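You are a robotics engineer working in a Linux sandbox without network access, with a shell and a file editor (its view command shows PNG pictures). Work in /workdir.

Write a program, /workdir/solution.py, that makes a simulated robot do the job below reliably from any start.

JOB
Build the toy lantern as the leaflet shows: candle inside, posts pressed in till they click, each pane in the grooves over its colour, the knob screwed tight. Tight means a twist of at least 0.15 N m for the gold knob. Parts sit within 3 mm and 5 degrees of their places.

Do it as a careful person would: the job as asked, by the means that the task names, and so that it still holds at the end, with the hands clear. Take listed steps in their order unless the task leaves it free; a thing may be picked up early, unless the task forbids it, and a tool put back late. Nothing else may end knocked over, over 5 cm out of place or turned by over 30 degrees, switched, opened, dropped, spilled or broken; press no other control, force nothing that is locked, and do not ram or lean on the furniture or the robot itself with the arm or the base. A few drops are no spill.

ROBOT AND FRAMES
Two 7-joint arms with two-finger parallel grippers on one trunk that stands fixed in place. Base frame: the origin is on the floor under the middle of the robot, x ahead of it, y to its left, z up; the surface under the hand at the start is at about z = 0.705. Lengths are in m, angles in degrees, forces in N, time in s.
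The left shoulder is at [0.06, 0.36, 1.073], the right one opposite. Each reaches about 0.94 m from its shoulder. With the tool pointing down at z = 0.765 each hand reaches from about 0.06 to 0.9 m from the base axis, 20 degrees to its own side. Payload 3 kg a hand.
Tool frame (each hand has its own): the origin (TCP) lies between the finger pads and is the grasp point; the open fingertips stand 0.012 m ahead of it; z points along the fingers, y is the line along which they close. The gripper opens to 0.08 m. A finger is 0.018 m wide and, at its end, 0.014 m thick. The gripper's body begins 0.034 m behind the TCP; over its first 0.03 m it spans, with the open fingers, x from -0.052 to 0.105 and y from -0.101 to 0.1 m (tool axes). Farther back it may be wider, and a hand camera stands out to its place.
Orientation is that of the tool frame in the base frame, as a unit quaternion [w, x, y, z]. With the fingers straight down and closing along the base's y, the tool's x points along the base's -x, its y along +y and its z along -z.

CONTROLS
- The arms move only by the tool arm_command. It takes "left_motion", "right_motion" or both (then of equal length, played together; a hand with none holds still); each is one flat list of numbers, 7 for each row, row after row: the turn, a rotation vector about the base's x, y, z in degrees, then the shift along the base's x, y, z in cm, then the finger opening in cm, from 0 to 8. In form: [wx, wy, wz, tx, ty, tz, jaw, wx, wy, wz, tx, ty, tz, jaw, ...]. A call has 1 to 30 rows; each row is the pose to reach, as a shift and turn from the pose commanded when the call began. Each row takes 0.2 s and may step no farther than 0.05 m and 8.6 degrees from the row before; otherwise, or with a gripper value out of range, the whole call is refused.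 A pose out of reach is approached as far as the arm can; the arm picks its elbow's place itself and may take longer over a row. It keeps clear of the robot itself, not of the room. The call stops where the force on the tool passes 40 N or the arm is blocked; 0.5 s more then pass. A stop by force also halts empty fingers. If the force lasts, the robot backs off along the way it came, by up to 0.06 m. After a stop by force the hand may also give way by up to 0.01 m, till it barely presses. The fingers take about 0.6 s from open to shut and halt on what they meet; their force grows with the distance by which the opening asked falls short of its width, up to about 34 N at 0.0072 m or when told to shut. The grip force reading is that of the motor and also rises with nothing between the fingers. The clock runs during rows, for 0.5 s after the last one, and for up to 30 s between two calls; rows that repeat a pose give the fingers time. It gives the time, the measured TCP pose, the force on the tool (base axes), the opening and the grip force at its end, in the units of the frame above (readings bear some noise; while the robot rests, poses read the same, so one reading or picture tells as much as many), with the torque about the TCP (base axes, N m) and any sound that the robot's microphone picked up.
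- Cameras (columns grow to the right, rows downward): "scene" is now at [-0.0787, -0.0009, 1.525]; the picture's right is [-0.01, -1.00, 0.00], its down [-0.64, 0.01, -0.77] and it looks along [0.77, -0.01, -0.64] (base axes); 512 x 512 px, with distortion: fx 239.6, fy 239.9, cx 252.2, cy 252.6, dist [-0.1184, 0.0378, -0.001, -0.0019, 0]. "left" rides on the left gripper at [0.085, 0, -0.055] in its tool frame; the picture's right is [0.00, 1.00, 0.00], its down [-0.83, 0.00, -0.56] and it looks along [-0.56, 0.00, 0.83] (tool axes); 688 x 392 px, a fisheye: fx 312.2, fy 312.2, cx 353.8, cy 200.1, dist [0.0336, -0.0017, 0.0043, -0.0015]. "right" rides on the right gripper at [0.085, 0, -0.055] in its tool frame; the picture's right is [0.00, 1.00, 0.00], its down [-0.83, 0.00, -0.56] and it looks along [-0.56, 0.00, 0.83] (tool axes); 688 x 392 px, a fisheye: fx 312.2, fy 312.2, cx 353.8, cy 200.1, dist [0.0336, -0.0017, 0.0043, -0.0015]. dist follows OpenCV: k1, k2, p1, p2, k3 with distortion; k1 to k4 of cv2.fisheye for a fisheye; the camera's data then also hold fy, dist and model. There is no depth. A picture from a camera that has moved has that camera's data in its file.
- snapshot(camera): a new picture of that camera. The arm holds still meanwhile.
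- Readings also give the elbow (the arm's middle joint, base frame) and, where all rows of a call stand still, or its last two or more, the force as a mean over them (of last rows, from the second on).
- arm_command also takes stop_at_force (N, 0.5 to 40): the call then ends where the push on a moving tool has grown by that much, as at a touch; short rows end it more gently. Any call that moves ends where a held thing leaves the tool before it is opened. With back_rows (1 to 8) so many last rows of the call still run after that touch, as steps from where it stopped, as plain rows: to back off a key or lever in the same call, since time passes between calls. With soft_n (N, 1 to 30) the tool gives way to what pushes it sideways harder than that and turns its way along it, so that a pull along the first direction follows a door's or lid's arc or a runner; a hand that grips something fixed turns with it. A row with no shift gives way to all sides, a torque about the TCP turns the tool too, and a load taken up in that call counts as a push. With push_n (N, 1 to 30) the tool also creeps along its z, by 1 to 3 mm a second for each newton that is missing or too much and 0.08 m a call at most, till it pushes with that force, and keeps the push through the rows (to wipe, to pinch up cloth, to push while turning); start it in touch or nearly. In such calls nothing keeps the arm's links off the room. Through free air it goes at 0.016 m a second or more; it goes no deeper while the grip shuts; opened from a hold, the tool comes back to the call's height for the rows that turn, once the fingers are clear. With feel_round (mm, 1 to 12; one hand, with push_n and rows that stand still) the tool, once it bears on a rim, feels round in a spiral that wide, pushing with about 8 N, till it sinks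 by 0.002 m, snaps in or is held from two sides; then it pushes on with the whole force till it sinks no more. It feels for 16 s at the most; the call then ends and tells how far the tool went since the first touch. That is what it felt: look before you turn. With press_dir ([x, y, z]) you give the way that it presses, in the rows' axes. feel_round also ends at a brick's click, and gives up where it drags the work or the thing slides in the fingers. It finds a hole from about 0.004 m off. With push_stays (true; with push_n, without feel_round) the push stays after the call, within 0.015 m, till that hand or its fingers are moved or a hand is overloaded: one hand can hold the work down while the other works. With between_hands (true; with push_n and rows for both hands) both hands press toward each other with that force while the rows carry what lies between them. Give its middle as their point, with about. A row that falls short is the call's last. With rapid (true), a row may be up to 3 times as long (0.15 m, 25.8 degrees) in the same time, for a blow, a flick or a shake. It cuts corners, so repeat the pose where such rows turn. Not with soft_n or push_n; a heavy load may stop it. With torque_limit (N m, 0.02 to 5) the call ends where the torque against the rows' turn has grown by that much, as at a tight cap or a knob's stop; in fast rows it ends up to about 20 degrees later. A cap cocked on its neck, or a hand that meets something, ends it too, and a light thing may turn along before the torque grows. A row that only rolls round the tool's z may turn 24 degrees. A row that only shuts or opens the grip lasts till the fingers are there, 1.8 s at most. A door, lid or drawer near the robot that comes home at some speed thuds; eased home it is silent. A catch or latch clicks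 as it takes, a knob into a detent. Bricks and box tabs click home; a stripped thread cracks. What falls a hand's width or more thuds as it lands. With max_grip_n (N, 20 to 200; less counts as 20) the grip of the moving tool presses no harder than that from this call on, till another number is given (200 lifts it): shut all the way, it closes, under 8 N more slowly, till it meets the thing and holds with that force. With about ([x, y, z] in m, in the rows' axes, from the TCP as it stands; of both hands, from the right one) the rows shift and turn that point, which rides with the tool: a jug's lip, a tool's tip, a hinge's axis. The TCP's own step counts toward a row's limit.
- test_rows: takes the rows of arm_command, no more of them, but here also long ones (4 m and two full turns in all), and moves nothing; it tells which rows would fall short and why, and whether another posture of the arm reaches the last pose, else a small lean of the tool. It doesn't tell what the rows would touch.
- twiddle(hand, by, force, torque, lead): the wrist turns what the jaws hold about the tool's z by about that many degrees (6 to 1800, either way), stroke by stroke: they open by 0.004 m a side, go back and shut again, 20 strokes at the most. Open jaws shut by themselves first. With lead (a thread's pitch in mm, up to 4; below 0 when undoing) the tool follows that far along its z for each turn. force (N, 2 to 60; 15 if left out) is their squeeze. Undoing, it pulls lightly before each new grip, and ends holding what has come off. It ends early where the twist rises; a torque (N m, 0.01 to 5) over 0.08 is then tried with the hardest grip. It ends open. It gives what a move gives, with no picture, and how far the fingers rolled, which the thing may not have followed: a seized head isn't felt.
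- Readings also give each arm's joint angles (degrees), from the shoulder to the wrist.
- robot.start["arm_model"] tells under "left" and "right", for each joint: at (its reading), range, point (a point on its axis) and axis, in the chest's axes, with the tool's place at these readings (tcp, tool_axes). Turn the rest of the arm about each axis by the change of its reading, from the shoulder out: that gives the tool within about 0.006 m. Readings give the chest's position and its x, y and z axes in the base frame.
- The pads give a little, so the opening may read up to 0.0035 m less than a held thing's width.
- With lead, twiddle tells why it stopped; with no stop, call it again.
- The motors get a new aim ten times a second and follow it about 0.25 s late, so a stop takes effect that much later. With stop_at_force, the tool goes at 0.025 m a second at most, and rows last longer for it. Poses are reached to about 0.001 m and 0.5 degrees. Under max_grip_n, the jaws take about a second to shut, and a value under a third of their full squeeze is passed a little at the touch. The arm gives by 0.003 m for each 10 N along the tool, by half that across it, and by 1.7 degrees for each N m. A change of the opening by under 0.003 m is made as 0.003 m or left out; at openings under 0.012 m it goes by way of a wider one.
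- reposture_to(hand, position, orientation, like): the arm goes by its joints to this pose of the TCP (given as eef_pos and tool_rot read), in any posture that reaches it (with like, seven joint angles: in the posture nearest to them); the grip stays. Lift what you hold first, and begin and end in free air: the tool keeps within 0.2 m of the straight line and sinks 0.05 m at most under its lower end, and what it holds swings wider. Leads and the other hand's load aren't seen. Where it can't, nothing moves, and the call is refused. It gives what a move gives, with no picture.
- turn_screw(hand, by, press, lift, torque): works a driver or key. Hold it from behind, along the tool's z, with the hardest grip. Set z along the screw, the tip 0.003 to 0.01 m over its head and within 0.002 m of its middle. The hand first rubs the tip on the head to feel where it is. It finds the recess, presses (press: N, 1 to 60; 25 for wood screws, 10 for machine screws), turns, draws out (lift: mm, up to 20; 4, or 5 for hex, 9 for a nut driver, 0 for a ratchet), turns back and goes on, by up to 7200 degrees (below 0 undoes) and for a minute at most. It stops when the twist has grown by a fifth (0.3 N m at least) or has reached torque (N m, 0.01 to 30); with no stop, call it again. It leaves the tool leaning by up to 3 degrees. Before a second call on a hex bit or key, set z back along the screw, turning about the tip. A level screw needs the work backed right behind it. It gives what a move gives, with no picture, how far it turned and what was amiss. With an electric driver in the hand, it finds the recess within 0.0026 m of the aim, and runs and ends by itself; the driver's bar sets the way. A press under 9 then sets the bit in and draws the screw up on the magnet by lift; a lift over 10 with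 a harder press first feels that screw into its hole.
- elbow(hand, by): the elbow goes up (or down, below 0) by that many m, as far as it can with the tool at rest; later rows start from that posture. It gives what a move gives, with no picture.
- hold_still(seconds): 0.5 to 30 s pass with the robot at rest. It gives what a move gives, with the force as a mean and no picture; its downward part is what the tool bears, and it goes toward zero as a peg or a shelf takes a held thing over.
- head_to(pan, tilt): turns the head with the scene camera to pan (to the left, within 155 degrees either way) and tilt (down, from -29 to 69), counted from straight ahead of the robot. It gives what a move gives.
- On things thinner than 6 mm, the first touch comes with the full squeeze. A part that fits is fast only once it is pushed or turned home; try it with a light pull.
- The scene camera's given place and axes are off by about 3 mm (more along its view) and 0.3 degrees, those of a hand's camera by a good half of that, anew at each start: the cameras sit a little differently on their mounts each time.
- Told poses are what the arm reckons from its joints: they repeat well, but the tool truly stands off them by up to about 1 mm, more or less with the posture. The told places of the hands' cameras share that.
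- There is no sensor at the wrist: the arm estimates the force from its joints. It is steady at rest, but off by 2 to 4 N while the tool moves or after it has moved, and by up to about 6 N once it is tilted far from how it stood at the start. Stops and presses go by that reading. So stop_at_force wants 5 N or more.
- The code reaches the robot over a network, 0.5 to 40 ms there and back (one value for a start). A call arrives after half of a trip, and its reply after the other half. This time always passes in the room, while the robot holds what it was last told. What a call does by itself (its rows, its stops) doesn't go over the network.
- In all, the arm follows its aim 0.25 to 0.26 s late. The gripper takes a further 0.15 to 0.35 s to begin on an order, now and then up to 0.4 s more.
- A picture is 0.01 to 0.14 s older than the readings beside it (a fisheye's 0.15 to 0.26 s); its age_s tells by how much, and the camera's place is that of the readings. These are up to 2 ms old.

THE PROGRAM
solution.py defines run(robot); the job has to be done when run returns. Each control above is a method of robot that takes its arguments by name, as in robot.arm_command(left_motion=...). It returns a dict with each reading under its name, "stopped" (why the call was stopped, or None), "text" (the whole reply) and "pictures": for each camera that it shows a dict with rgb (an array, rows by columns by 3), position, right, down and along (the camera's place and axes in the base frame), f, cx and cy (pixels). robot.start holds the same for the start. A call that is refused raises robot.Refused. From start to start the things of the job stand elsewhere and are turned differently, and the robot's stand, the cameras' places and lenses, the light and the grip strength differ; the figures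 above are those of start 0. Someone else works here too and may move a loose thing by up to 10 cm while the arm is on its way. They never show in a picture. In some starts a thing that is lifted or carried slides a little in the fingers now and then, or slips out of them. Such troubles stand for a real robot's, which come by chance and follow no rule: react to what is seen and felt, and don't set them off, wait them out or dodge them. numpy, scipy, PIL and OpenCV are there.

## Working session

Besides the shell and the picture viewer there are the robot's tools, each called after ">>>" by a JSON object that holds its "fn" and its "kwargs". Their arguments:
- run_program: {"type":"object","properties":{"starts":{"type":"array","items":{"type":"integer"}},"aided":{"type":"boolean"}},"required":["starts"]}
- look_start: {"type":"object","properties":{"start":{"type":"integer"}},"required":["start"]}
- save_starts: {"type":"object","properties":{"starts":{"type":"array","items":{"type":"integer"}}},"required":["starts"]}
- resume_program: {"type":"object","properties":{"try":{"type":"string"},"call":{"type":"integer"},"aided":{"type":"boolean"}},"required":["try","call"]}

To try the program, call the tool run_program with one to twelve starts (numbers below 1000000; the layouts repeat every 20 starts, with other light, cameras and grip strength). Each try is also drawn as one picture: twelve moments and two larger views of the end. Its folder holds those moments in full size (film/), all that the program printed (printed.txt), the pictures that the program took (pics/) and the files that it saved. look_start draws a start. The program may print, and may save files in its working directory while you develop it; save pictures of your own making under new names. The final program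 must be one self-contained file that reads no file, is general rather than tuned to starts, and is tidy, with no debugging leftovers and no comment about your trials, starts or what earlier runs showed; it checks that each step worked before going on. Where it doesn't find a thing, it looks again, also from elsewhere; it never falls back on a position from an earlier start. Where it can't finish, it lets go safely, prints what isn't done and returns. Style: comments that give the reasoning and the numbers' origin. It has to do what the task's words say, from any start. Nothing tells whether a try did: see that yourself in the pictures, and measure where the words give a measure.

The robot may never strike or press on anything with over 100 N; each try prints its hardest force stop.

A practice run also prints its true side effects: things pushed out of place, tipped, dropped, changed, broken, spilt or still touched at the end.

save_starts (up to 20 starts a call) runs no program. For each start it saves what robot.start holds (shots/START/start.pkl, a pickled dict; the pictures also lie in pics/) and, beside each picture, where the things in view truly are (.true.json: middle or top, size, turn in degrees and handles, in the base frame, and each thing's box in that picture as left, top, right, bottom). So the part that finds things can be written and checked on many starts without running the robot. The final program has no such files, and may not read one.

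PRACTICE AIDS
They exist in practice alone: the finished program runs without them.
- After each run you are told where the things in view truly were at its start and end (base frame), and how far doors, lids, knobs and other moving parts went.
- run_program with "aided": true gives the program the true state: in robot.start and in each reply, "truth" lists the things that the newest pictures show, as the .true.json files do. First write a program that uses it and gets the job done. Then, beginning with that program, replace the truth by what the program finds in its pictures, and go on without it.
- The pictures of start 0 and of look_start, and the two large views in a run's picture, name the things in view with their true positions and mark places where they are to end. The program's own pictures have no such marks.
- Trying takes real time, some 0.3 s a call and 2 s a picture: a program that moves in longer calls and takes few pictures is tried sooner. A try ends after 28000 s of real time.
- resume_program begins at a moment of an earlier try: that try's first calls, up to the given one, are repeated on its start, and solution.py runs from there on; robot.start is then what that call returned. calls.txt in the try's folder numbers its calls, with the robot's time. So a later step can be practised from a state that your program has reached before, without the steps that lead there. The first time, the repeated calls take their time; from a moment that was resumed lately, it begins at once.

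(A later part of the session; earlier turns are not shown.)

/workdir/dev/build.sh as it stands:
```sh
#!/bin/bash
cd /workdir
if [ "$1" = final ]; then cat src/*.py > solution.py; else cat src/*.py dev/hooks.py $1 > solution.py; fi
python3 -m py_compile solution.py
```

```bash
cd /workdir && sed -n 1,300p src/e_job.py
```

```text
# ---------------------------------------------------------------- the job

class GiveUp(Exception):
    """The job can't be finished; the message says why."""


SURVEY = ((0.46, 0.12), (0.66, 0.12), (0.66, 0.42), (0.46, 0.42))  # mirrored for the right hand
SURVEY_Z = 1.02  # over the leaflet, the tallest thing within reach
PITCH, TURNS = 1.25 * MM, 6  # the knob's thread: 7.5 mm from where it takes to the seat
SETTLE = 3  # rows at rest before a picture, which is up to 0.26 s older than the readings
HAND_OVER = 400  # the trouble of passing a part from hand to hand: as much as a lean of 35 degrees
LOW_ELBOW = 1.10  # at about shoulder height the elbow has swung far out, and goes on to sink to the table
SLIDE = 31 * MM  # room kept under a carried part, which may slide down the pads this far before it drops


class Job:
    def __init__(self, robot):
        self.hands = [Hand(robot, "left"), Hand(robot, "right")]
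        self.scene = Scene()
        self.turned = 0  # how far the knob has run down its thread, in degrees

    # ------------------------------------------------------------ getting about

    def cruise(self, hand, tool):
        """The TCP's height at which the hand, turned like this, and its part clear everything."""
        depth = 18 * MM - (hand_points(0.08, 0.08) @ tool[2, :3]).min()
        if hand.holds:
            points = carry(hand.grip, hand.holds.kind.points)
            depth = max(depth, SLIDE + 5 * MM - (points @ tool[2, :3]).min())
        return self.scene.top() + depth

    def fly(self, hand, target, rest=0):
        """Up, across and down, if the arm can. Tells whether it got there."""
        z = max(self.cruise(hand, hand.now), self.cruise(hand, target))
        corners = [at_height(each, z) for each in (hand.now, target) if each[2, 3] < z - MM]
        return hand.reaches(*corners, target) and hand.go(*corners, target, rest=rest)

    def park(self, hand, aside=0.42, height=SURVEY_Z):
        """Take the hand to its own side. An arm that is stuck, or whose elbow has sagged, goes by its joints."""
        spot = tool_at([0.46, aside * hand.side, height], 0, 15)
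        if not self.fly(hand, spot) or hand.elbow[2] < LOW_ELBOW:
            hand.go(at_height(hand.now, height))
            hand.reposture(spot)
        return alike(hand.now, spot, 0.02)

    def travel(self, hand, target, rest=SETTLE):
        """Fly to the target with the other hand out of the way."""
        other = self.hands[hand is self.hands[0]]
        aside = max(0.42, target[1, 3] * other.side + 0.32)
        clear = other.holds or (other.now[1, 3] * other.side > aside - 0.04 and other.now[2, 3] > SURVEY_Z - 0.03)
        if not clear and not self.park(other, aside):
            raise FellShort
        if hand.elbow[2] > LOW_ELBOW and self.fly(hand, target, rest):
            return
        if not (self.park(hand) and self.fly(hand, target, rest)):  # the way may be open from there
            hand.avoid(target)
            raise FellShort

    # ------------------------------------------------------------ looking

    def pictures(self, hand, tools):
        """A view from each of these poses that the hand can reach."""
        views = []
        for tool in tools:
            with contextlib.suppress(FellShort):
                self.travel(hand, tool)
                views.append(hand.look())
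        return views

    def survey(self, attempt=0):
        """Pictures of the whole table by every empty hand, as (hand, view), each attempt from other places."""
        ahead, aside = ((0, 0), (-0.04, -0.16), (0.06, -0.08))[attempt % 3]
        views = []
        for hand in sorted(self.hands[::-1], key=lambda each: not each.holds):
            if hand.holds:
                self.park(hand)
            else:
                hand.jaw = 0.08
                tools = [tool_at([x + ahead, (y + aside) * hand.side, SURVEY_Z], 0, 15) for x, y in SURVEY]
                views += [(hand, view) for view in self.pictures(hand, tools)]
        return views

    def find_lantern(self):
        """Survey the table, from other places if need be, till the lantern is found."""
        for attempt in range(3):
            views = self.survey(attempt)
            if self.scene.find_lantern([view for _, view in views]):
                return views
        raise GiveUp("the lantern's base is not to be seen")

    def look_again(self, attempt=0):
        views = [view for _, view in self.survey(attempt)]
        self.scene.find_lantern(views)
        self.scene.find_parts(views)

    def begin(self):
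        """Find the base, measure on it how each camera sits, then find the parts."""
        views = self.find_lantern()
        for hand in self.hands[::-1]:
            for _ in range(3):
                close = self.pictures(hand, [tool_at(self.scene.base[:3, 3] + 0.14 * UP, yaw * hand.side)
                                             for yaw in (0, 45, -45)])
                base, share = calibrate(hand, close, self.scene.base) if len(close) > 1 else (None, 0)
                if share > 0.7:
                    self.scene.base = base
                    break
                hand.mount = np.zeros(6)
                views = self.find_lantern()
            else:
                raise GiveUp("the cameras could not be checked on the base")
        for hand, view in views:
            view.set_mount(hand.mount)
        views = [view for _, view in views]
        for attempt in (1, 2, None):
            if self.scene.find_parts(views) or attempt is None:
                break
            views += [view for _, view in self.survey(attempt)]
        self.scene.find_leaflet(views)
        self.scene.remember(views)

    def see_lantern(self, view, shape, shift, others=()):
        """Update the lantern's pose from a picture. Tells whether it is there."""
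        scene = self.scene
        guess = pose([*scene.base[:2, 3], BASE_Z], turn(z=yaw_of(scene.base)))
        base, share = fit(shape, guess, [view], (shift, shift, 1, 0.1, 0.1, shift / 2),
                          (12, 6, 3, 2) if shift > 2 else (4, 2), others)
        if share > 0.45:  # it stands on the table: a fit that rises further has followed a roof that is off its pins
            scene.base = at_height(base, min(base[2, 3], BASE_Z + 1.5 * MM))
        return share > 0.45

    def see_grip(self, hand, view):
        """Check how the part lies in the fingers, held upright: its weight may have drawn it down the pads."""
        part, others = hand.holds.part, self.scene.near(hand.now)
        frame = pose(view.tool[:3, 3], turn(z=hand.yaw(view.tool)))  # y along the closing line, z up
        shape = moved(part.kind.shape, inverse(frame) @ view.tool @ hand.grip)
        if part.kind in PANES:  # seen edge on, it shows only how it leans sideways
            found, _ = fit(shape, frame, [view], (0.3, 0.2, 0.4, 0.3, 0.2, 0.5), (4, 2), others)
        else:
            spread = np.array([1.2, 0.4, 1, 0.3, 0.5, part.kind.period > 0])
            found, share = fit(shape, frame, [view], spread, (6, 3, 2), others)
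            spread += [0, 0, 5, 0, 0, 0] if part.upright() else [3, 0, 5, 0, 5, 0]  # one that lay was carried askew
            slid, slid_share = fit(shape, frame, [view], spread, (24, 12, 6, 3, 2), others)
            if slid_share > share + 0.04:
                found = slid
        hand.grip = inverse(view.tool) @ found @ inverse(frame) @ view.tool @ hand.grip

    # ------------------------------------------------------------ picking

    def fetch(self, kind, place):
        """Take a part of this kind out of its rack or off the table, and return the hand that holds it."""
        misses = 0
        for attempt in range(12):
            parts = [part for part in self.scene.loose if part.kind is kind]
            hand, grasp = self.choose_grasp(parts, place)
            planned = grasp and grasp.tool()
            with contextlib.suppress(FellShort):  # the next choice avoids that pose
                if parts and (not grasp or misses == 2):
                    misses = 0
                    self.drag_clear(parts[attempt % len(parts)], place)
                elif grasp and self.sight(hand, grasp):
                    if not alike(planned, grasp.tool(), 12 * MM, 10) or \
                            trouble(hand, grasp.tool(), grasp, self.scene.relief(grasp.part)) == np.inf:
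                        continue  # it stands otherwise than it seemed to from afar
                    if not self.grip(hand, grasp):
                        misses += 1
                    elif holder := self.lift(hand, place):
                        return holder
                self.look_again(attempt)
        raise GiveUp(f"no {kind.name} could be found and picked up")

    def lift(self, hand, place):
        """Raise the part just gripped. Returns the hand that then holds it upright, or None if it was put back."""
        self.scene.loose.remove(hand.holds.part)
        hand.rise(24 * MM)
        holder = self.hand_on(hand, place) if hand.holds.handed_on else hand
        if not holder:
            self.put_back(hand)
        return holder

    def drag_clear(self, part, place):
        """Press on a part that the fingers can't get round, and draw it to where they can."""
        scene = self.scene
        relief = scene.relief(part)
        presses = [Press(part, yaw) for yaw in range(0, 360, 30)]
        cost, hand, press = min(((trouble(hand, press.tool(), press, relief), hand, press)
                                 for hand in self.hands for press in presses), key=lambda each: each[0])
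        if cost == np.inf or not self.sight(hand, press):
            return
        scene.loose.remove(part)
        points = np.concatenate([carry(part.place, part.kind.cloud()) + 3 * MM * UP, carry(press.tool(), hand_points(0, 0))])
        # Between the trays' corners there is surely table; beyond them may be its edge, or the toys.
        spot = press.tool()[:2, 3]
        known = np.array([spot, *(corner[:2] for piece, at in sum(scene.trays.values(), []) for corner in carry(at, piece.points))])
        ends = [Part(part.kind, shifted(part.place, way)) for way in relief.open_ways(points)
                if np.all((known.min(axis=0) - MM < spot + way[:2]) & (spot + way[:2] < known.max(axis=0) + MM))]
        if ends:
            _, grasp = self.choose_grasp(ends, place)
            end, start = grasp.part if grasp else ends[len(ends) // 2], hand.now[2, 3]
            hand.sink(shifted(press.tool(), -5 * MM * UP))
            hand.play([hand.now] * 3, push_n=7)
            hand.go(shifted(hand.now, (end.place - part.place)[:3, 3]), step=4 * MM, push_n=7)
            hand.go(at_height(hand.now, start), step=8 * MM)

    def choose_seat(self, hand, grasp, grip, place, relief):
        """Of the part's turns that look alike in its place, the one easiest for the hand, after its trouble."""
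        kind = grasp.kind
        liked = hand.middle + 110 if kind is KNOB else None  # with room for a first stroke
        seats = [place @ pose(rotation=turn(z=yaw)) for yaw in range(0, 360, kind.period or 15)]
        tools = [shifted(self.scene.base @ each @ inverse(grip), kind.short * UP) for each in seats]
        return min(((trouble(hand, tool, grasp, relief, liked), each) for tool, each in zip(tools, seats)),
                   key=lambda each: each[0])

    def choose_grasp(self, parts, place):
        """The empty hand and its grasp on one of the parts that are easiest, both where that is and where it goes.

        Both are None if there is no room for the fingers round any of the parts."""
        at_lantern, seat_trouble = self.scene.relief(), {}
        busy = [(box(None, *each), hand.now) for hand in self.hands if hand.holds for each in hand_boxes(hand.width, hand.width)]
        choices = [(np.inf, None, None)]
        for part in parts:
            relief = self.scene.relief(part, busy)
            for hand, grasp in itertools.product([hand for hand in self.hands if not hand.holds], part.grasps()):
                tool, key = grasp.tool(), (hand, part.upright(), grasp.lean, grasp.height)
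                if key not in seat_trouble:
                    seat_trouble[key] = HAND_OVER if grasp.handed_on else \
                        self.choose_seat(hand, grasp, inverse(tool) @ part.place, place, at_lantern)[0]
                # Each hand keeps to its own side, and leaves to the other what that can reach too.
                inward = -hand.side * tool[1, 3]
                choices.append((trouble(hand, tool, grasp, relief) + seat_trouble[key] + HAND_OVER * grasp.shallow
                                + 200 * (inward > 0.03) + 100 * inward, hand, grasp))
        return min(choices, key=lambda each: each[0])[1:]

    def sight(self, hand, grasp):
        """Look at the part from aside, then from just over it till two looks agree. False if it is gone."""
        part, kind, tool = grasp.part, grasp.kind, grasp.tool()
        hand.jaw = grasp.opening
        if not (kind is POST and part.upright()):  # a standing post shows its turn best face on
            tool = pose(tool[:3, 3], turn(z=np.copysign(35, hand.middle - hand.yaw(tool))) @ tool[:3, :3])
        self.travel(hand, hand.eased(backed(tool, self.cruise(hand, tool) + 15 * MM)))
        views = []
        for _ in range(4):
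            before, others = part.place, self.scene.near(part.place, but=part)
            views = [*views[-1:], hand.look()]
            found, _ = refine(kind, before, views, others)
            if fit(kind.shape, found, views[-1:], slack(kind, 0.7, 1, on_floor(kind, found)), (3, 2), others)[1] < 0.5:
                return False
            part.place = found
            if len(views) > 1 and alike(before, found, 5.5 * MM, 6):
                return True
            over = drawn(grasp.tool(), part.heights().max() + 27 * MM)  # fingertips clear of it
            above = at_height(over, max(hand.now[2, 3], over[2, 3]))
            if not (hand.reaches(above, over, grasp.tool()) and hand.go(above) and hand.sink(over, 12, rest=SETTLE)):
                hand.avoid(over)
                raise FellShort
        return False

    def grip(self, hand, grasp):
        """Sink onto the part under the hand and shut the fingers. False if they miss it."""
        tool, start = grasp.tool(), hand.now[2, 3]
        hand.go(drawn(tool, start - 5 * MM), rest=1)
        # With little to take hold of, the fingers go on till they touch the table or a rim.
        hand.sink(drawn(tool, tool[2, 3] - 5 * MM * (grasp.by_edges or grasp.shallow)), 8, rest=1)
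        if hand.now[2, 3] < tool[2, 3] + 3 * MM:
            hand.set_jaw(0)
        if hand.jaw > 0 or abs(hand.width - grasp.width) > 3 * MM:
            hand.set_jaw(grasp.opening)
            hand.go(drawn(hand.now, start), step=0.01)
            hand.avoid(tool, 0.01)
            return False
        # The pads centre the part between them and turn its flats their way.
        held = inverse(hand.now) @ grasp.part.place
        nominal = inverse(tool) @ grasp.part.place
        swing = turn_of(held[:3, :3] @ nominal[:3, :3].T)[1]
        slide = (held @ inverse(nominal))[:3, 3] * [1, 0, 1]
        hand.holds, hand.grip = grasp, pose(slide, turn(y=swing)) @ nominal
        return True

    def hand_on(self, giver, place):
        """Hold a toppled part upright before the robot, and take it from above with the other hand.

        Returns that hand, or None if it didn't get the part."""
        kind, toppled = giver.holds.kind, giver.holds.part
        if giver.grip[0, 2] > 0:  # a pane's end that is nearer the camera becomes its foot
            giver.grip, toppled.place = upended(kind, giver.grip), upended(kind, toppled.place)
        level = pose([0.55, 0, 0], giver.grip[:3, :3].T)  # both arms reach there with room at their joints
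        level = pose(level[:3, 3], turn(z=-110 * giver.side - giver.yaw(level)) @ level[:3, :3])
        with contextlib.suppress(FellShort):
            self.travel(giver, at_height(level, self.cruise(giver, level)))
            part = Part(kind, giver.now @ giver.grip)
            taker, grasp = self.choose_grasp([part], place)
            if not grasp:
                return None
            taker.jaw = grasp.opening
            over = at_height(grasp.tool(), part.heights().max() + 32 * MM)
            aside = pose(over[:3, 3] + 30 * MM * UP, turn(z=-30 * taker.side * (kind in PANES)) @ over[:3, :3])
            self.park(taker, height=aside[2, 3])
            views = self.pictures(taker, [aside, over])
            # The giver's pads hold it square, but it may have swung or slid between them.
```

```bash
cd /workdir && sed -n 300,600p src/e_job.py
```

```text
            # The giver's pads hold it square, but it may have swung or slid between them.
            closing = np.abs(giver.grip[1, :3])
            part.place, share = fit(kind.shape, part.place, views, (*(3 - 2 * closing), *(0.3 + 2.7 * closing)),
                                    others=placed(fingers(giver.width), giver.now))
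            if len(views) == 2 and share > 0.4 and self.grip(taker, grasp):
                opening, giver.holds = giver.holds.opening, None
                giver.set_jaw(opening)
                giver.go(giver.now @ pose(-0.08 * UP), step=0.02)
                spot = (toppled.place @ kind.middle)[:2, 3]  # free now, should it have to be put back
                part.place = pose([*spot, TABLE_Z - kind.points[:, 2].min()], part.place[:3, :3])
                return taker
            taker.rise(0.06)
        return None

    def put_back(self, hand):
        """Set the part down where it was taken, so that it stands straight again."""
        part = hand.holds.part
        tool = part.place @ inverse(hand.grip)
        self.travel(hand, shifted(tool, (SLIDE + 20 * MM) * UP))
        hand.sink(shifted(tool, -2 * MM * UP), 8)
        self.let_go(hand)
        self.scene.loose.append(part)

    def let_go(self, hand):
        """Open in two steps, so as not to flick the part, and draw the fingers off it."""
        grasp, hand.holds = hand.holds, None
        hand.set_jaw(min(hand.width + 5 * MM, 0.08))
        hand.set_jaw(grasp.opening)
        hand.rise(max(grasp.kind.top - grasp.kind.grasp, 0) + 22 * MM, rest=SETTLE)

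    # ------------------------------------------------------------ putting in

    def aim(self, hand, place):
        """Bring the part over its seat, measuring the lantern and the grip on the way.

        Returns the tool's pose with the part seated."""
        kind, scene = hand.holds.kind, self.scene
        broad = kind is ROOF  # it hides what lies under it, so it is held aside at first
        for _ in range(5):
            _, chosen = self.choose_seat(hand, hand.holds, hand.grip, place, scene.relief())

            def seated():
                return scene.base @ chosen @ inverse(hand.grip)

            high = backed(seated(), self.cruise(hand, seated()))
            aside = high[:3, 1] * np.sign(-high[:3, 1] @ hand.outward(high))
            views = self.pictures(hand, [hand.eased(shifted(high, 0.16 * broad * aside))])
            if not views:
                hand.avoid(high)
                continue
            self.see_grip(hand, views[0])
            if not self.see_lantern(views[0], scene.lantern, 6, hand.load()):
                self.find_lantern()
                continue
            hover = shifted(seated(), (kind.entry + SLIDE) * UP)
            above = at_height(hover, max(hover[2, 3], hand.now[2, 3]))
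            if not (hand.reaches(above, seated()) and hand.go(above, hover, rest=SETTLE)):
                hand.avoid(hover)
                continue
            view = hand.look()
            self.see_grip(hand, view)
            if broad or self.see_lantern(view, scene.lantern, 2, hand.load()):
                return seated()
        raise GiveUp(f"the {kind.name} could not be brought over its place")

    def enter(self, hand, seated):
        """Start the part into its hole or grooves or onto the rod, feeling for it if it is blocked."""
        kind, rim = hand.holds.kind, seated[2, 3] + hand.holds.kind.entry
        hand.clicked, self.turned = False, 0
        over = at_height(seated, rim + 2.5 * MM)
        # The joints settle up to 0.5 mm off, so the aim is mended just over the rim.
        free = hand.sink(over, 8, rest=2) and (apart(hand.now, over) < 0.4 * MM or hand.sink(over, rest=2))
        if free:
            hand.sink(at_height(seated, rim - min(kind.entry + 3 * MM, 14 * MM)))
        touch = hand.now[2, 3]
        if touch > rim + 6 * MM:  # it has slid in the fingers, and feeling round would only twist it there
            return False
        entered = rim - (2 if kind is KNOB else 3) * MM  # the knob's thread stops it 3.5 mm down the rod
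        if touch > entered and not hand.clicked:
            hand.play([hand.now] * 3, push_n=8, feel_round=3)
        return hand.clicked or hand.now[2, 3] <= max(entered, touch - 2.8 * MM)

    def press_home(self, hand, seated):
        """Take a part that has entered the rest of the way down. Tells whether it may be let go."""
        kind = hand.holds.kind
        if kind is KNOB:
            self.start_thread(hand, seated)
            return True
        end = seated[2, 3] + (kind.short or -3 * MM)
        if hand.now[2, 3] > end + 5 * MM and not hand.clicked:
            hand.sink(at_height(hand.now, end), 8)
        if kind is POST:
            for force in (12, 20, 30, 38):
                if not hand.clicked:
                    hand.play([hand.now] * 8, push_n=force)
            return hand.clicked
        if hand.now[2, 3] > end + 5 * MM:
            hand.play([hand.now] * 10, push_n=10)
        return kind not in PANES or hand.now[2, 3] < end + kind.entry / 2  # else it may have missed a groove

    def holds_fast(self, hand, seated):
        """Draw the part back by 6 mm. If the lantern comes along with a post, or the roof with the knob,
        the part is in after all and is set down again."""
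        kind, scene = hand.holds.kind, self.scene
        if kind is KNOB:
            self.start_thread(hand, seated)
        start = hand.now
        hand.unload()
        hand.go(shifted(start, 6 * MM * UP), step=4 * MM, rest=SETTLE)
        if kind not in (POST, KNOB):
            return False
        shape = scene.lantern if kind is POST else moved(ROOF.shape, seat(0, 0, 100))
        found, share = fit(shape, shifted(scene.base, 3 * MM * UP), [hand.look()], (2, 2, 4, 1, 1, 15), others=hand.load())
        if (found @ inverse(scene.base) @ start)[2, 3] - start[2, 3] < 3 * MM and share > 0.4:
            return False
        hand.sink(shifted(start, -2 * MM * UP))
        return True

    def put_in(self, hand, place):
        """Two tries at getting the part home. If it won't go, it is put back to be taken anew."""
        for _ in range(2):
            seated = self.aim(hand, place)
            if (self.enter(hand, seated) and self.press_home(hand, seated)) or self.holds_fast(hand, seated):
                return True
        self.put_back(hand)
        return False

    def take_again(self, kind, place):
        """Grip, with the tool upright, a part that stands at this place in the lantern but isn't home."""
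        scene = self.scene
        part, relief = Part(kind, scene.base @ place), scene.relief()
        hand, grasp = min(((hand, grasp) for hand in self.hands for grasp in part.grasps() if grasp.lean == 0),
                          key=lambda each: trouble(each[0], each[1].tool(), each[1], relief))
        hand.jaw = grasp.opening
        self.travel(hand, at_height(grasp.tool(), part.heights().max() + 32 * MM))
        self.see_lantern(hand.look(), scene.lantern + moved(kind.shape, place), 3)
        part.place = scene.base @ place
        if not self.grip(hand, grasp):
            raise Slipped(hand)
        return hand

    # ------------------------------------------------------------ the knob

    def start_thread(self, hand, seated):
        """Centre the knob on the rod and give it a first 40 degrees."""
        hand.go(at_height(seated, hand.now[2, 3]), push_n=6)
        self.turned -= hand.roll(-40, 8, push_n=6)

    def screw(self, hand):
        """Run the knob down its thread in strokes of the wrist, and tighten it. Tells whether it is tight.

        A push keeps the light lantern from turning along (each newton is good for 0.02 N m) but
        takes from the pads' hold on the knob, so several are tried."""
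        seated = hand.now[:3, 3] - (TURNS - self.turned / 360) * PITCH * UP
        first, level, pushes = len(hand.twists) - 3, None, itertools.cycle((11, 14, 9))
        while self.turned < (TURNS + 2.5) * 360:
            before = hand.yaw(hand.now)
            room, free = before - hand.middle + 145, TURNS * 360 - 25 - self.turned
            tight = False
            if room < 35:
                self.regrip(hand, seated + max(TURNS - self.turned / 360, 0) * PITCH * UP)
                continue
            if free > 5:
                hand.roll(-min(room, free), push_n=6)
            else:
                level = np.median(hand.twists[first:]) if level is None else level  # while it still ran freely
                tight = self.tighten(hand, level, next(pushes))
            self.turned += max(before - hand.yaw(hand.now), 5)
            if tight and self.turned > TURNS * 360 + 25:
                hand.play([pose(hand.now[:3, 3], turn(z=3) @ hand.now[:3, :3])] * 6, push_n=6)  # take the strain off
                hand.unload()  # fingertips that bear on the round roof would drag it along as they open
                return True
        return False

    def regrip(self, hand, middle):
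        """Open, turn the wrist back as far as it goes and take the knob again."""
        hand.unload()
        knob, hand.holds = hand.holds, None
        hand.set_jaw(knob.opening)
        hand.go(tool_at(middle + 3 * MM * UP, hand.yaw(hand.now)))
        hand.roll(hand.middle + 145 - hand.yaw(hand.now))
        hand.go(tool_at(middle, hand.middle + 145))
        hand.holds = knob
        hand.set_jaw(0)

    @staticmethod
    def tighten(hand, level, push):
        """Turn on by 15 degrees, and tell whether the knob holds against the twist asked for.

        Each move shifts the twist's reading by chance, by some 0.08 N m. So a high reading is
        followed by small steps, and the mean of eight must lie 0.21 N m over the free-running
        level: the 0.15 N m asked for and twice the mean's scatter."""
        for count in range(1, 9):
            hand.play([pose(hand.now[:3, 3], turn(z=-(2 if count > 1 else 15) * share) @ hand.now[:3, :3])
                       for share in (0.5, 1, 1)], push_n=push)
            if np.mean(hand.twists[-count:]) - level < 0.09 + 0.12 * count / 8:
                return False
        return True

    # ------------------------------------------------------------ checking

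    def inspect(self, hand, kind, place):
        """How high the part stands over its seat, or None if it isn't there, seen from up to three sides."""
        scene = self.scene
        seat_now = scene.base @ place
        x, y = (seat_now - scene.base)[:2, 3]
        # A pane has been seen edge on so far: it is looked at from across the lantern.
        yaws = np.degrees(np.arctan2(y, x)) + np.array([-40, 40]) if kind in PANES else hand.middle + np.array([0, 90])
        height = max(seat_now[2, 3] + kind.top + 42 * MM, self.cruise(hand, tool_at(UP, 0)))
        liked = (hand.yaw(hand.now) + hand.middle) / 2
        tools = sorted((tool_at([*seat_now[:2, 3], height], yaw) for yaw in yaws), key=lambda each: abs(hand.yaw(each) - liked))
        for tool in [None] * (kind not in PANES) + tools:
            for view in [hand.look()] if tool is None else self.pictures(hand, [tool]):
                self.see_lantern(view, scene.lantern + moved(kind.shape, place), 3)
                want, fits = scene.base @ place, []
                for gap in np.arange(0, kind.entry + MM, 7 * MM):
                    if not fits or fits[0][1] < 0.8:
                        fits.append(fit(kind.shape, shifted(want, gap * UP), [view], (0.5, 0.5, 3, 0.3, 0.3, 0.3),
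                                        others=scene.near(want)))
                found, share = max(fits, key=lambda each: each[1] + 0.1 * (each is fits[0]))
                if share > 0.5 and apart(found, want) < 3 * MM:
                    return found[2, 3] - want[2, 3]
        return None

    def see_home(self, hand, kind, place, done):
        """Check the part that was let go, and press or screw it on if need be. False if it isn't there.

        done: whether the work on it ended well."""
        for spiral in (3, 6, 9, None):
            gap = self.inspect(hand, kind, place)
            if gap is None:
                return kind is POST and hand.clicked
            if done and gap < 2.5 * MM:
                return True
            if not spiral:
                break
            hand = self.take_again(kind, shifted(place, max(gap, 0) * UP))
            if kind is KNOB and not done:
                self.turned = min(self.turned, (TURNS + 1.5 - gap / PITCH) * 360)  # the gap is known to 1.5 turns
                done = self.screw(hand)
            else:
                hand.clicked, done = False, True
                hand.play([hand.now] * 3, push_n=10, feel_round=spiral)
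                if kind is not KNOB:  # a tight knob stands high only with the roof under it
                    self.press_home(hand, self.scene.base @ place @ inverse(hand.grip))
                hand.unload()
            self.let_go(hand)
        raise GiveUp(f"the {kind.name} is in its place, but won't go home")

    def build_in(self, kind, place):
        """Fetch a part of this kind and put it into its place, till it is seen to sit there."""
        for _ in range(6):
            try:
                hand = self.fetch(kind, place)
                if not self.put_in(hand, place):
                    continue
                # A leaning hand can't screw: it lets go, and the knob is taken again.
                done = kind is not KNOB or (tilt_of(hand.now) > 178 and self.screw(hand))
                self.let_go(hand)
            except Slipped as slip:
                hand, done = slip.args[0], kind not in (POST, KNOB)
                hand.clicked = False
                hand.set_jaw(min(kind.width + 18 * MM, 0.08))
                if apart(hand.now, self.scene.base @ place) > 30 * MM:  # else it may have dropped into its place
                    self.look_again()
                    continue
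            with contextlib.suppress(Slipped):
                if self.see_home(hand, kind, place, done):
                    self.scene.add(kind, place)
                    return
            self.look_again()
        raise GiveUp(f"the {kind.name} doesn't stay in the fingers or won't go into its place")

    def build(self):
        self.begin()
        while self.scene.todo:
            self.build_in(*self.scene.next_step())

    def clear_away(self):
        """Put down what is still held, and take both hands away."""
        for hand in self.hands:
            with contextlib.suppress(FellShort, Slipped):
                if hand.holds:
                    self.put_back(hand)
            self.park(hand)


def run(robot):
    job = Job(robot)
    try:
        job.build()
        print("The lantern is built and its knob is tight.")
    except (GiveUp, FellShort, robot.Refused) as reason:
        missing = ", ".join(kind.name for kind, _ in job.scene.todo)
        print(f"Not finished: {reason}. Not built in: {missing}.")
    job.clear_away()
```

```bash
cd /workdir && cat dev/hooks.py; cat dev/none.py; cat dev/e10.py; cat dev/brief.py
```

```text
# ======== dev hooks
import time as _time, json as _json, sys as _sys
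_log = open('log.txt', 'w')
_state = {'pic': 0, 'calls': -2, 'quiet': 0}
def LOG(*a):
    _log.write(' '.join(str(x) for x in a) + '\n'); _log.flush()
np.set_printoptions(suppress=True, linewidth=200)
def p6(T):
    R = T[:3, :3] if T[2, 2] > -0.5 else T[:3, :3] @ DOWN
    if abs(T[2, 1]) > .8: R = T[:3, :3] @ turn(x=-90)
    return '[' + ' '.join(f'{x:.1f}' for x in np.r_[T[:3, 3]*1000, turn_of(R @ turn(z=-yaw_of(R)))[:2], yaw_of(R)]) + ']'
_take_in = Hand.take_in
_known = ('t:', 'left_', 'right_', 'left joints', 'right joints', 'chest', 'head pan', 'stop')
_last = {}
_TN = {'candle': 'toy candle', 'post': 'lantern post', 'red pane': 'red picture pane', 'yellow pane': 'yellow picture pane', 'square roof': 'square lantern roof', 'bead': 'green lantern bead', 'round roof': 'round lantern roof', 'knob': 'gold knob'}
def _take(self, reply):
    try:
        return _take_in(self, reply)
    finally:
        if reply is not _last.get(self.name):
            _last[self.name] = reply
            _state['calls'] += 1
            extra = [l for l in reply['text'].split('\n') if l and not l.startswith(_known)]
            tr = ''
            if self.holds and 'truth' in reply:
                c = [o for o in reply['truth'] if o['name'] == _TN[self.holds.kind.name]]
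                if c:
                    o = min(c, key=lambda o: np.linalg.norm(np.array(o['centre']) - self.now[:3, 3]))
                    tr = f"T{np.round(carry(inverse(self.now), o['centre'])*1000).astype(int).tolist()} tilt {o['tilt']}"
            LOG(f"    c{_state['calls']} t{reply['t']:.0f}", self.name[0], p6(self.now), 'F', *reply[self.name+'_ft_force'], 'Tz', reply[self.name+'_torque'][2], 'w', round(self.width*1000, 1), (reply['stopped'] or '').split('; the comm')[0].replace('the force on the tool changed by as much as was asked','TOUCH').replace('stopped in ',''), extra or '', tr, 'E', round(reply[self.name+'_elbow'][2]*100), 'J', *[round(x) for x in reply[self.name+'_joint angles']])
            if 'truth' in reply:
                with open('truth.txt', 'a') as f: f.write(_json.dumps([_state['calls'], [(o['name'], o.get('centre'), o.get('yaw'), o.get('tilt')) for o in reply['truth']]]) + '\n')
Hand.take_in = _take
_reaches = Hand.reaches
def _rc(self, *t):
    test = self.robot.test_rows; box_ = []
    class R:
        Refused = self.robot.Refused
        def test_rows(_, **k): box_.append(test(**k)); return box_[0]
    robot, self.robot = self.robot, R()
    try: r = _reaches(self, *t)
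    finally: self.robot = robot
    _state['calls'] += TESTS_COUNT
    if not r: LOG('   NOREACH', self.name, p6(t[-1]), box_[0]['text'][:230])
    return r
TESTS_COUNT = 0
Hand.reaches = _rc
_rp = Hand.reposture
def _rp2(self, t): LOG('   REPOSTURE', self.name); return _rp(self, t)
Hand.reposture = _rp2
_look = Hand.look
def _lk(self):
    v = _look(self); _state['pic'] += 1; _state['calls'] += 1; v.number = _state['pic']
    with open('views.txt', 'a') as f: f.write(_json.dumps([v.number, self.name, self.width, list(self.mount)]) + '\n')
    return v
Hand.look = _lk
_fit = fit
def fit(shape, guess, views, spread, *a, **k):
    r = _fit(shape, guess, views, spread, *a, **k)
    who = _sys._getframe(1).f_code.co_name
    if not _state['quiet'] and who not in ('calibrate', '<listcomp>', 'refine', 'best_of'):
        LOG('   fit', who, [getattr(v, 'number', 0) for v in views], p6(r[0]), 'd', p6(inverse(guess) @ r[0]), f'{r[1]:.2f}')
        with open('fits.txt', 'a') as f: f.write(_json.dumps([who, [getattr(v, 'number', 0) for v in views], guess.tolist(), r[0].tolist(), r[1]]) + '\n')
    return r
_refine = refine
def refine(kind, guess, views, *a, **k):
    r = _refine(kind, guess, views, *a, **k)
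    if not _state['quiet']: LOG('   refine', kind.name, [v.number for v in views], p6(r[0]), 'd', p6(inverse(guess) @ r[0]), f'{r[1]:.2f}')
    return r
import pickle as _pickle, base64 as _b64
_KINDS = {k.name: k for k in (CANDLE, POST, RED_PANE, YELLOW_PANE, ROOF, BEAD, ROUND_ROOF, KNOB)}
def _dump(job, name):
    s = job.scene
    d = dict(base=s.base, built=[i for i, st in enumerate(STEPS) if not any(st[1] is t[1] for t in s.todo)], loose=[(p.kind.name, p.place) for p in s.loose], trays={k: v[0][1] for k, v in s.trays.items()}, leaflet=[p for _, p in s.leaflet],
             hands=[dict(mount=h.mount, jaw=h.jaw, holds=h.holds and (h.holds.kind.name, h.holds.part.place), grip=h.grip) for h in job.hands])
    with open('states.txt', 'a') as f: f.write(f"{_state['calls']} {name} {_b64.b64encode(_pickle.dumps(d)).decode()}\n")
def _restore(job, text):
    d = _pickle.loads(_b64.b64decode(text)); s = job.scene
    s.first_views = [job.hands[0].look()]
    s.base = d['base']
    for i in (range(d['built']) if isinstance(d['built'], int) else d['built']): s.add(*STEPS[i])
    s.loose = [Part(_KINDS[n], p) for n, p in d['loose']]
    s.remember(s.first_views)
    s.trays = {k: placed((PANE_TRAY, POST_TRAY)[k], v) for k, v in d['trays'].items()}
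    s.leaflet = [(LEAFLET[0], p) for p in d.get('leaflet', [])]
    for h, e in zip(job.hands, d['hands']):
        h.mount, h.jaw, h.holds, h.grip = e['mount'], e['jaw'], e['holds'] and Grasp(Part(_KINDS[e['holds'][0]], e['holds'][1]), 0, 0, _KINDS[e['holds'][0]].grasp), e['grip']
def _wrap(cls, name, quiet=False, after=None):
    f = getattr(cls, name)
    def g(self, *a, **k):
        LOG('>', name, *[getattr(x, 'name', None) or getattr(getattr(x, 'kind', None), 'name', '') for x in a])
        _state['quiet'] += quiet
        if name in ('build_in', 'aim', 'enter', 'screw'): _dump(self, name)
        try: r = f(self, *a, **k)
        finally: _state['quiet'] -= quiet
        if isinstance(r, (bool, np.bool_, float, str)) or after or name == 'inspect': LOG('<', name, round(r*1000, 1) if isinstance(r, float) else r if isinstance(r, (bool, np.bool_, str)) else '', after(self) if after else '')
        return r
    setattr(cls, name, g)
_wrap(Scene, 'find_lantern', True, lambda s: p6(s.base) if s.base is not None else '')
_wrap(Scene, 'find_leaflet', True, lambda s: p6(s.leaflet[0][1]) if s.leaflet else 'NONE')
_wrap(Scene, 'find_parts', True, lambda s: ' '.join(p.kind.name + p6(p.place) + ('' if p.upright() else 'FALLEN') for p in s.loose) + f' trays {len(s.trays)}')
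for _n in [n for n, v in vars(Job).items() if callable(v) and not n.startswith('_') and not isinstance(v, staticmethod) and n not in ('cruise', 'travel', 'fly', 'park', 'see_lantern', 'see_grip', 'tighten', 'pictures', 'choose_grasp', 'choose_seat', 'put_in', 'look_again', 'start_thread')]:
    _wrap(Job, _n)
_calibrate = calibrate
def calibrate(hand, *a):
    r = _calibrate(hand, *a); LOG('   calibrated', hand.name, p6(r[0]), round(r[1], 2), np.round(hand.mount * [1e3, 1e3, 1e3, 1, 1, 1], 2)); return r


# whole job with forced drops (each step with chance CHANCE[kind], once)
import random
CHANCE = {'candle': .6, 'post': .4, 'red pane': .45, 'yellow pane': .45, 'square roof': .15, 'bead': .3, 'round roof': .4, 'knob': .4}
_aim2 = Job.aim
_seen, _rng = set(), []
def _aim_drop(job, hand, place):
    if not _rng: _rng.append(random.Random(int(abs(job.scene.base[0, 3]) * 1e7)))
    rng = _rng[0]
    if id(place) not in _seen:
        _seen.add(id(place))
        if rng.random() < CHANCE[hand.holds.kind.name]:
            other = job.hands[hand is job.hands[0]]; job.park(other)
            target = job.scene.base @ place @ inverse(hand.grip)
            z = job.cruise(hand, hand.now)
            way = [at_height(hand.now, z), hand.eased(at_height(pose(target[:3, 3], hand.now[:3, :3]), z))]
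            poses = hand.line(hand.now, way[0], 0.04); up = len(poses); poses += hand.line(way[0], way[1], 0.04)
            k = rng.randrange(2, up + 3) if rng.random() < 0.7 else rng.randrange(2, len(poses))
            poses = poses[:k + 4][:30]
            rows = []
            for i, each in enumerate(poses):
                rows += [*turn_of(each[:3, :3] @ hand.now[:3, :3].T), *(100 * (each[:3, 3] - hand.now[:3, 3])), 100 * min(hand.width + 0.008, 0.08) if i >= k - 1 else 0]
            LOG('DROP', hand.holds.kind.name, 'at row', k, 'of', up)
            hand.take_in(hand.robot.arm_command(**{hand.name + '_motion': [round(float(v), 4) for v in rows]}))
            hand.set_jaw(0)
    return _aim2(job, hand, place)
Job.aim = _aim_drop
# one line per step: grip truth, fits, stops
import sys,re
for run in [a for a in sys.argv[1:] if a!='-q']:
    print('==',run)
    steps=open(f'/workdir/runs/{run}/log.txt').read().split('> build_in ')[1:]
    for s in steps:
        name=s.split('\n')[0].strip()
        T=re.findall(r'T\[(.*?)\] tilt (\d+)',s)
        seq=[]
        for t,k in T:
            v=[int(x) for x in t.split(',')]
            if not seq or max(abs(a-b) for a,b in zip(v,seq[-1][0]))>1 or abs(int(k)-seq[-1][1])>1: seq.append((v,int(k)))
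        ev=[l[2:].strip()[:24].replace('inspect ','') for l in s.split('\n') if l.startswith('<') and (' False' in l or 'inspect' in l or 'holds_fast' in l)]
        if 'first touch' in s: ev.append('FEEL')
        if '> survey' in s: ev.append('SURVEY')
        if '> put_back' in s: ev.append('PUTBACK')
        if re.search(r'w 0\.\d',s): ev.append('SLIP')
        if 'out of reach' in s: ev.append('REACH')
        ev+=re.findall(r"heard: [^']*",s)
        ref=re.findall(r'refine .* (\d\.\d\d)\n',s)
        ev=[e for e in ev if e!='heard: snap']
        if '-q' in sys.argv and len(seq)<=2 and len(ev)==1 and re.match(r'-?[01]\.',ev[0]) and min(map(float,ref))>.6: continue
        print(f'{name:12s}',' '.join(ref),'|',' '.join(f'{v}{k}'.replace(' ','') for v,k in seq)[:110],'|',', '.join(ev)[:150])
```

```bash
cd /workdir && dev/build.sh dev/none.py && wc -l solution.py && ls runs | tail -5
```

```text
1836 solution.py
031_start252
031_start257
032_start240
033_start240
034_start240
```

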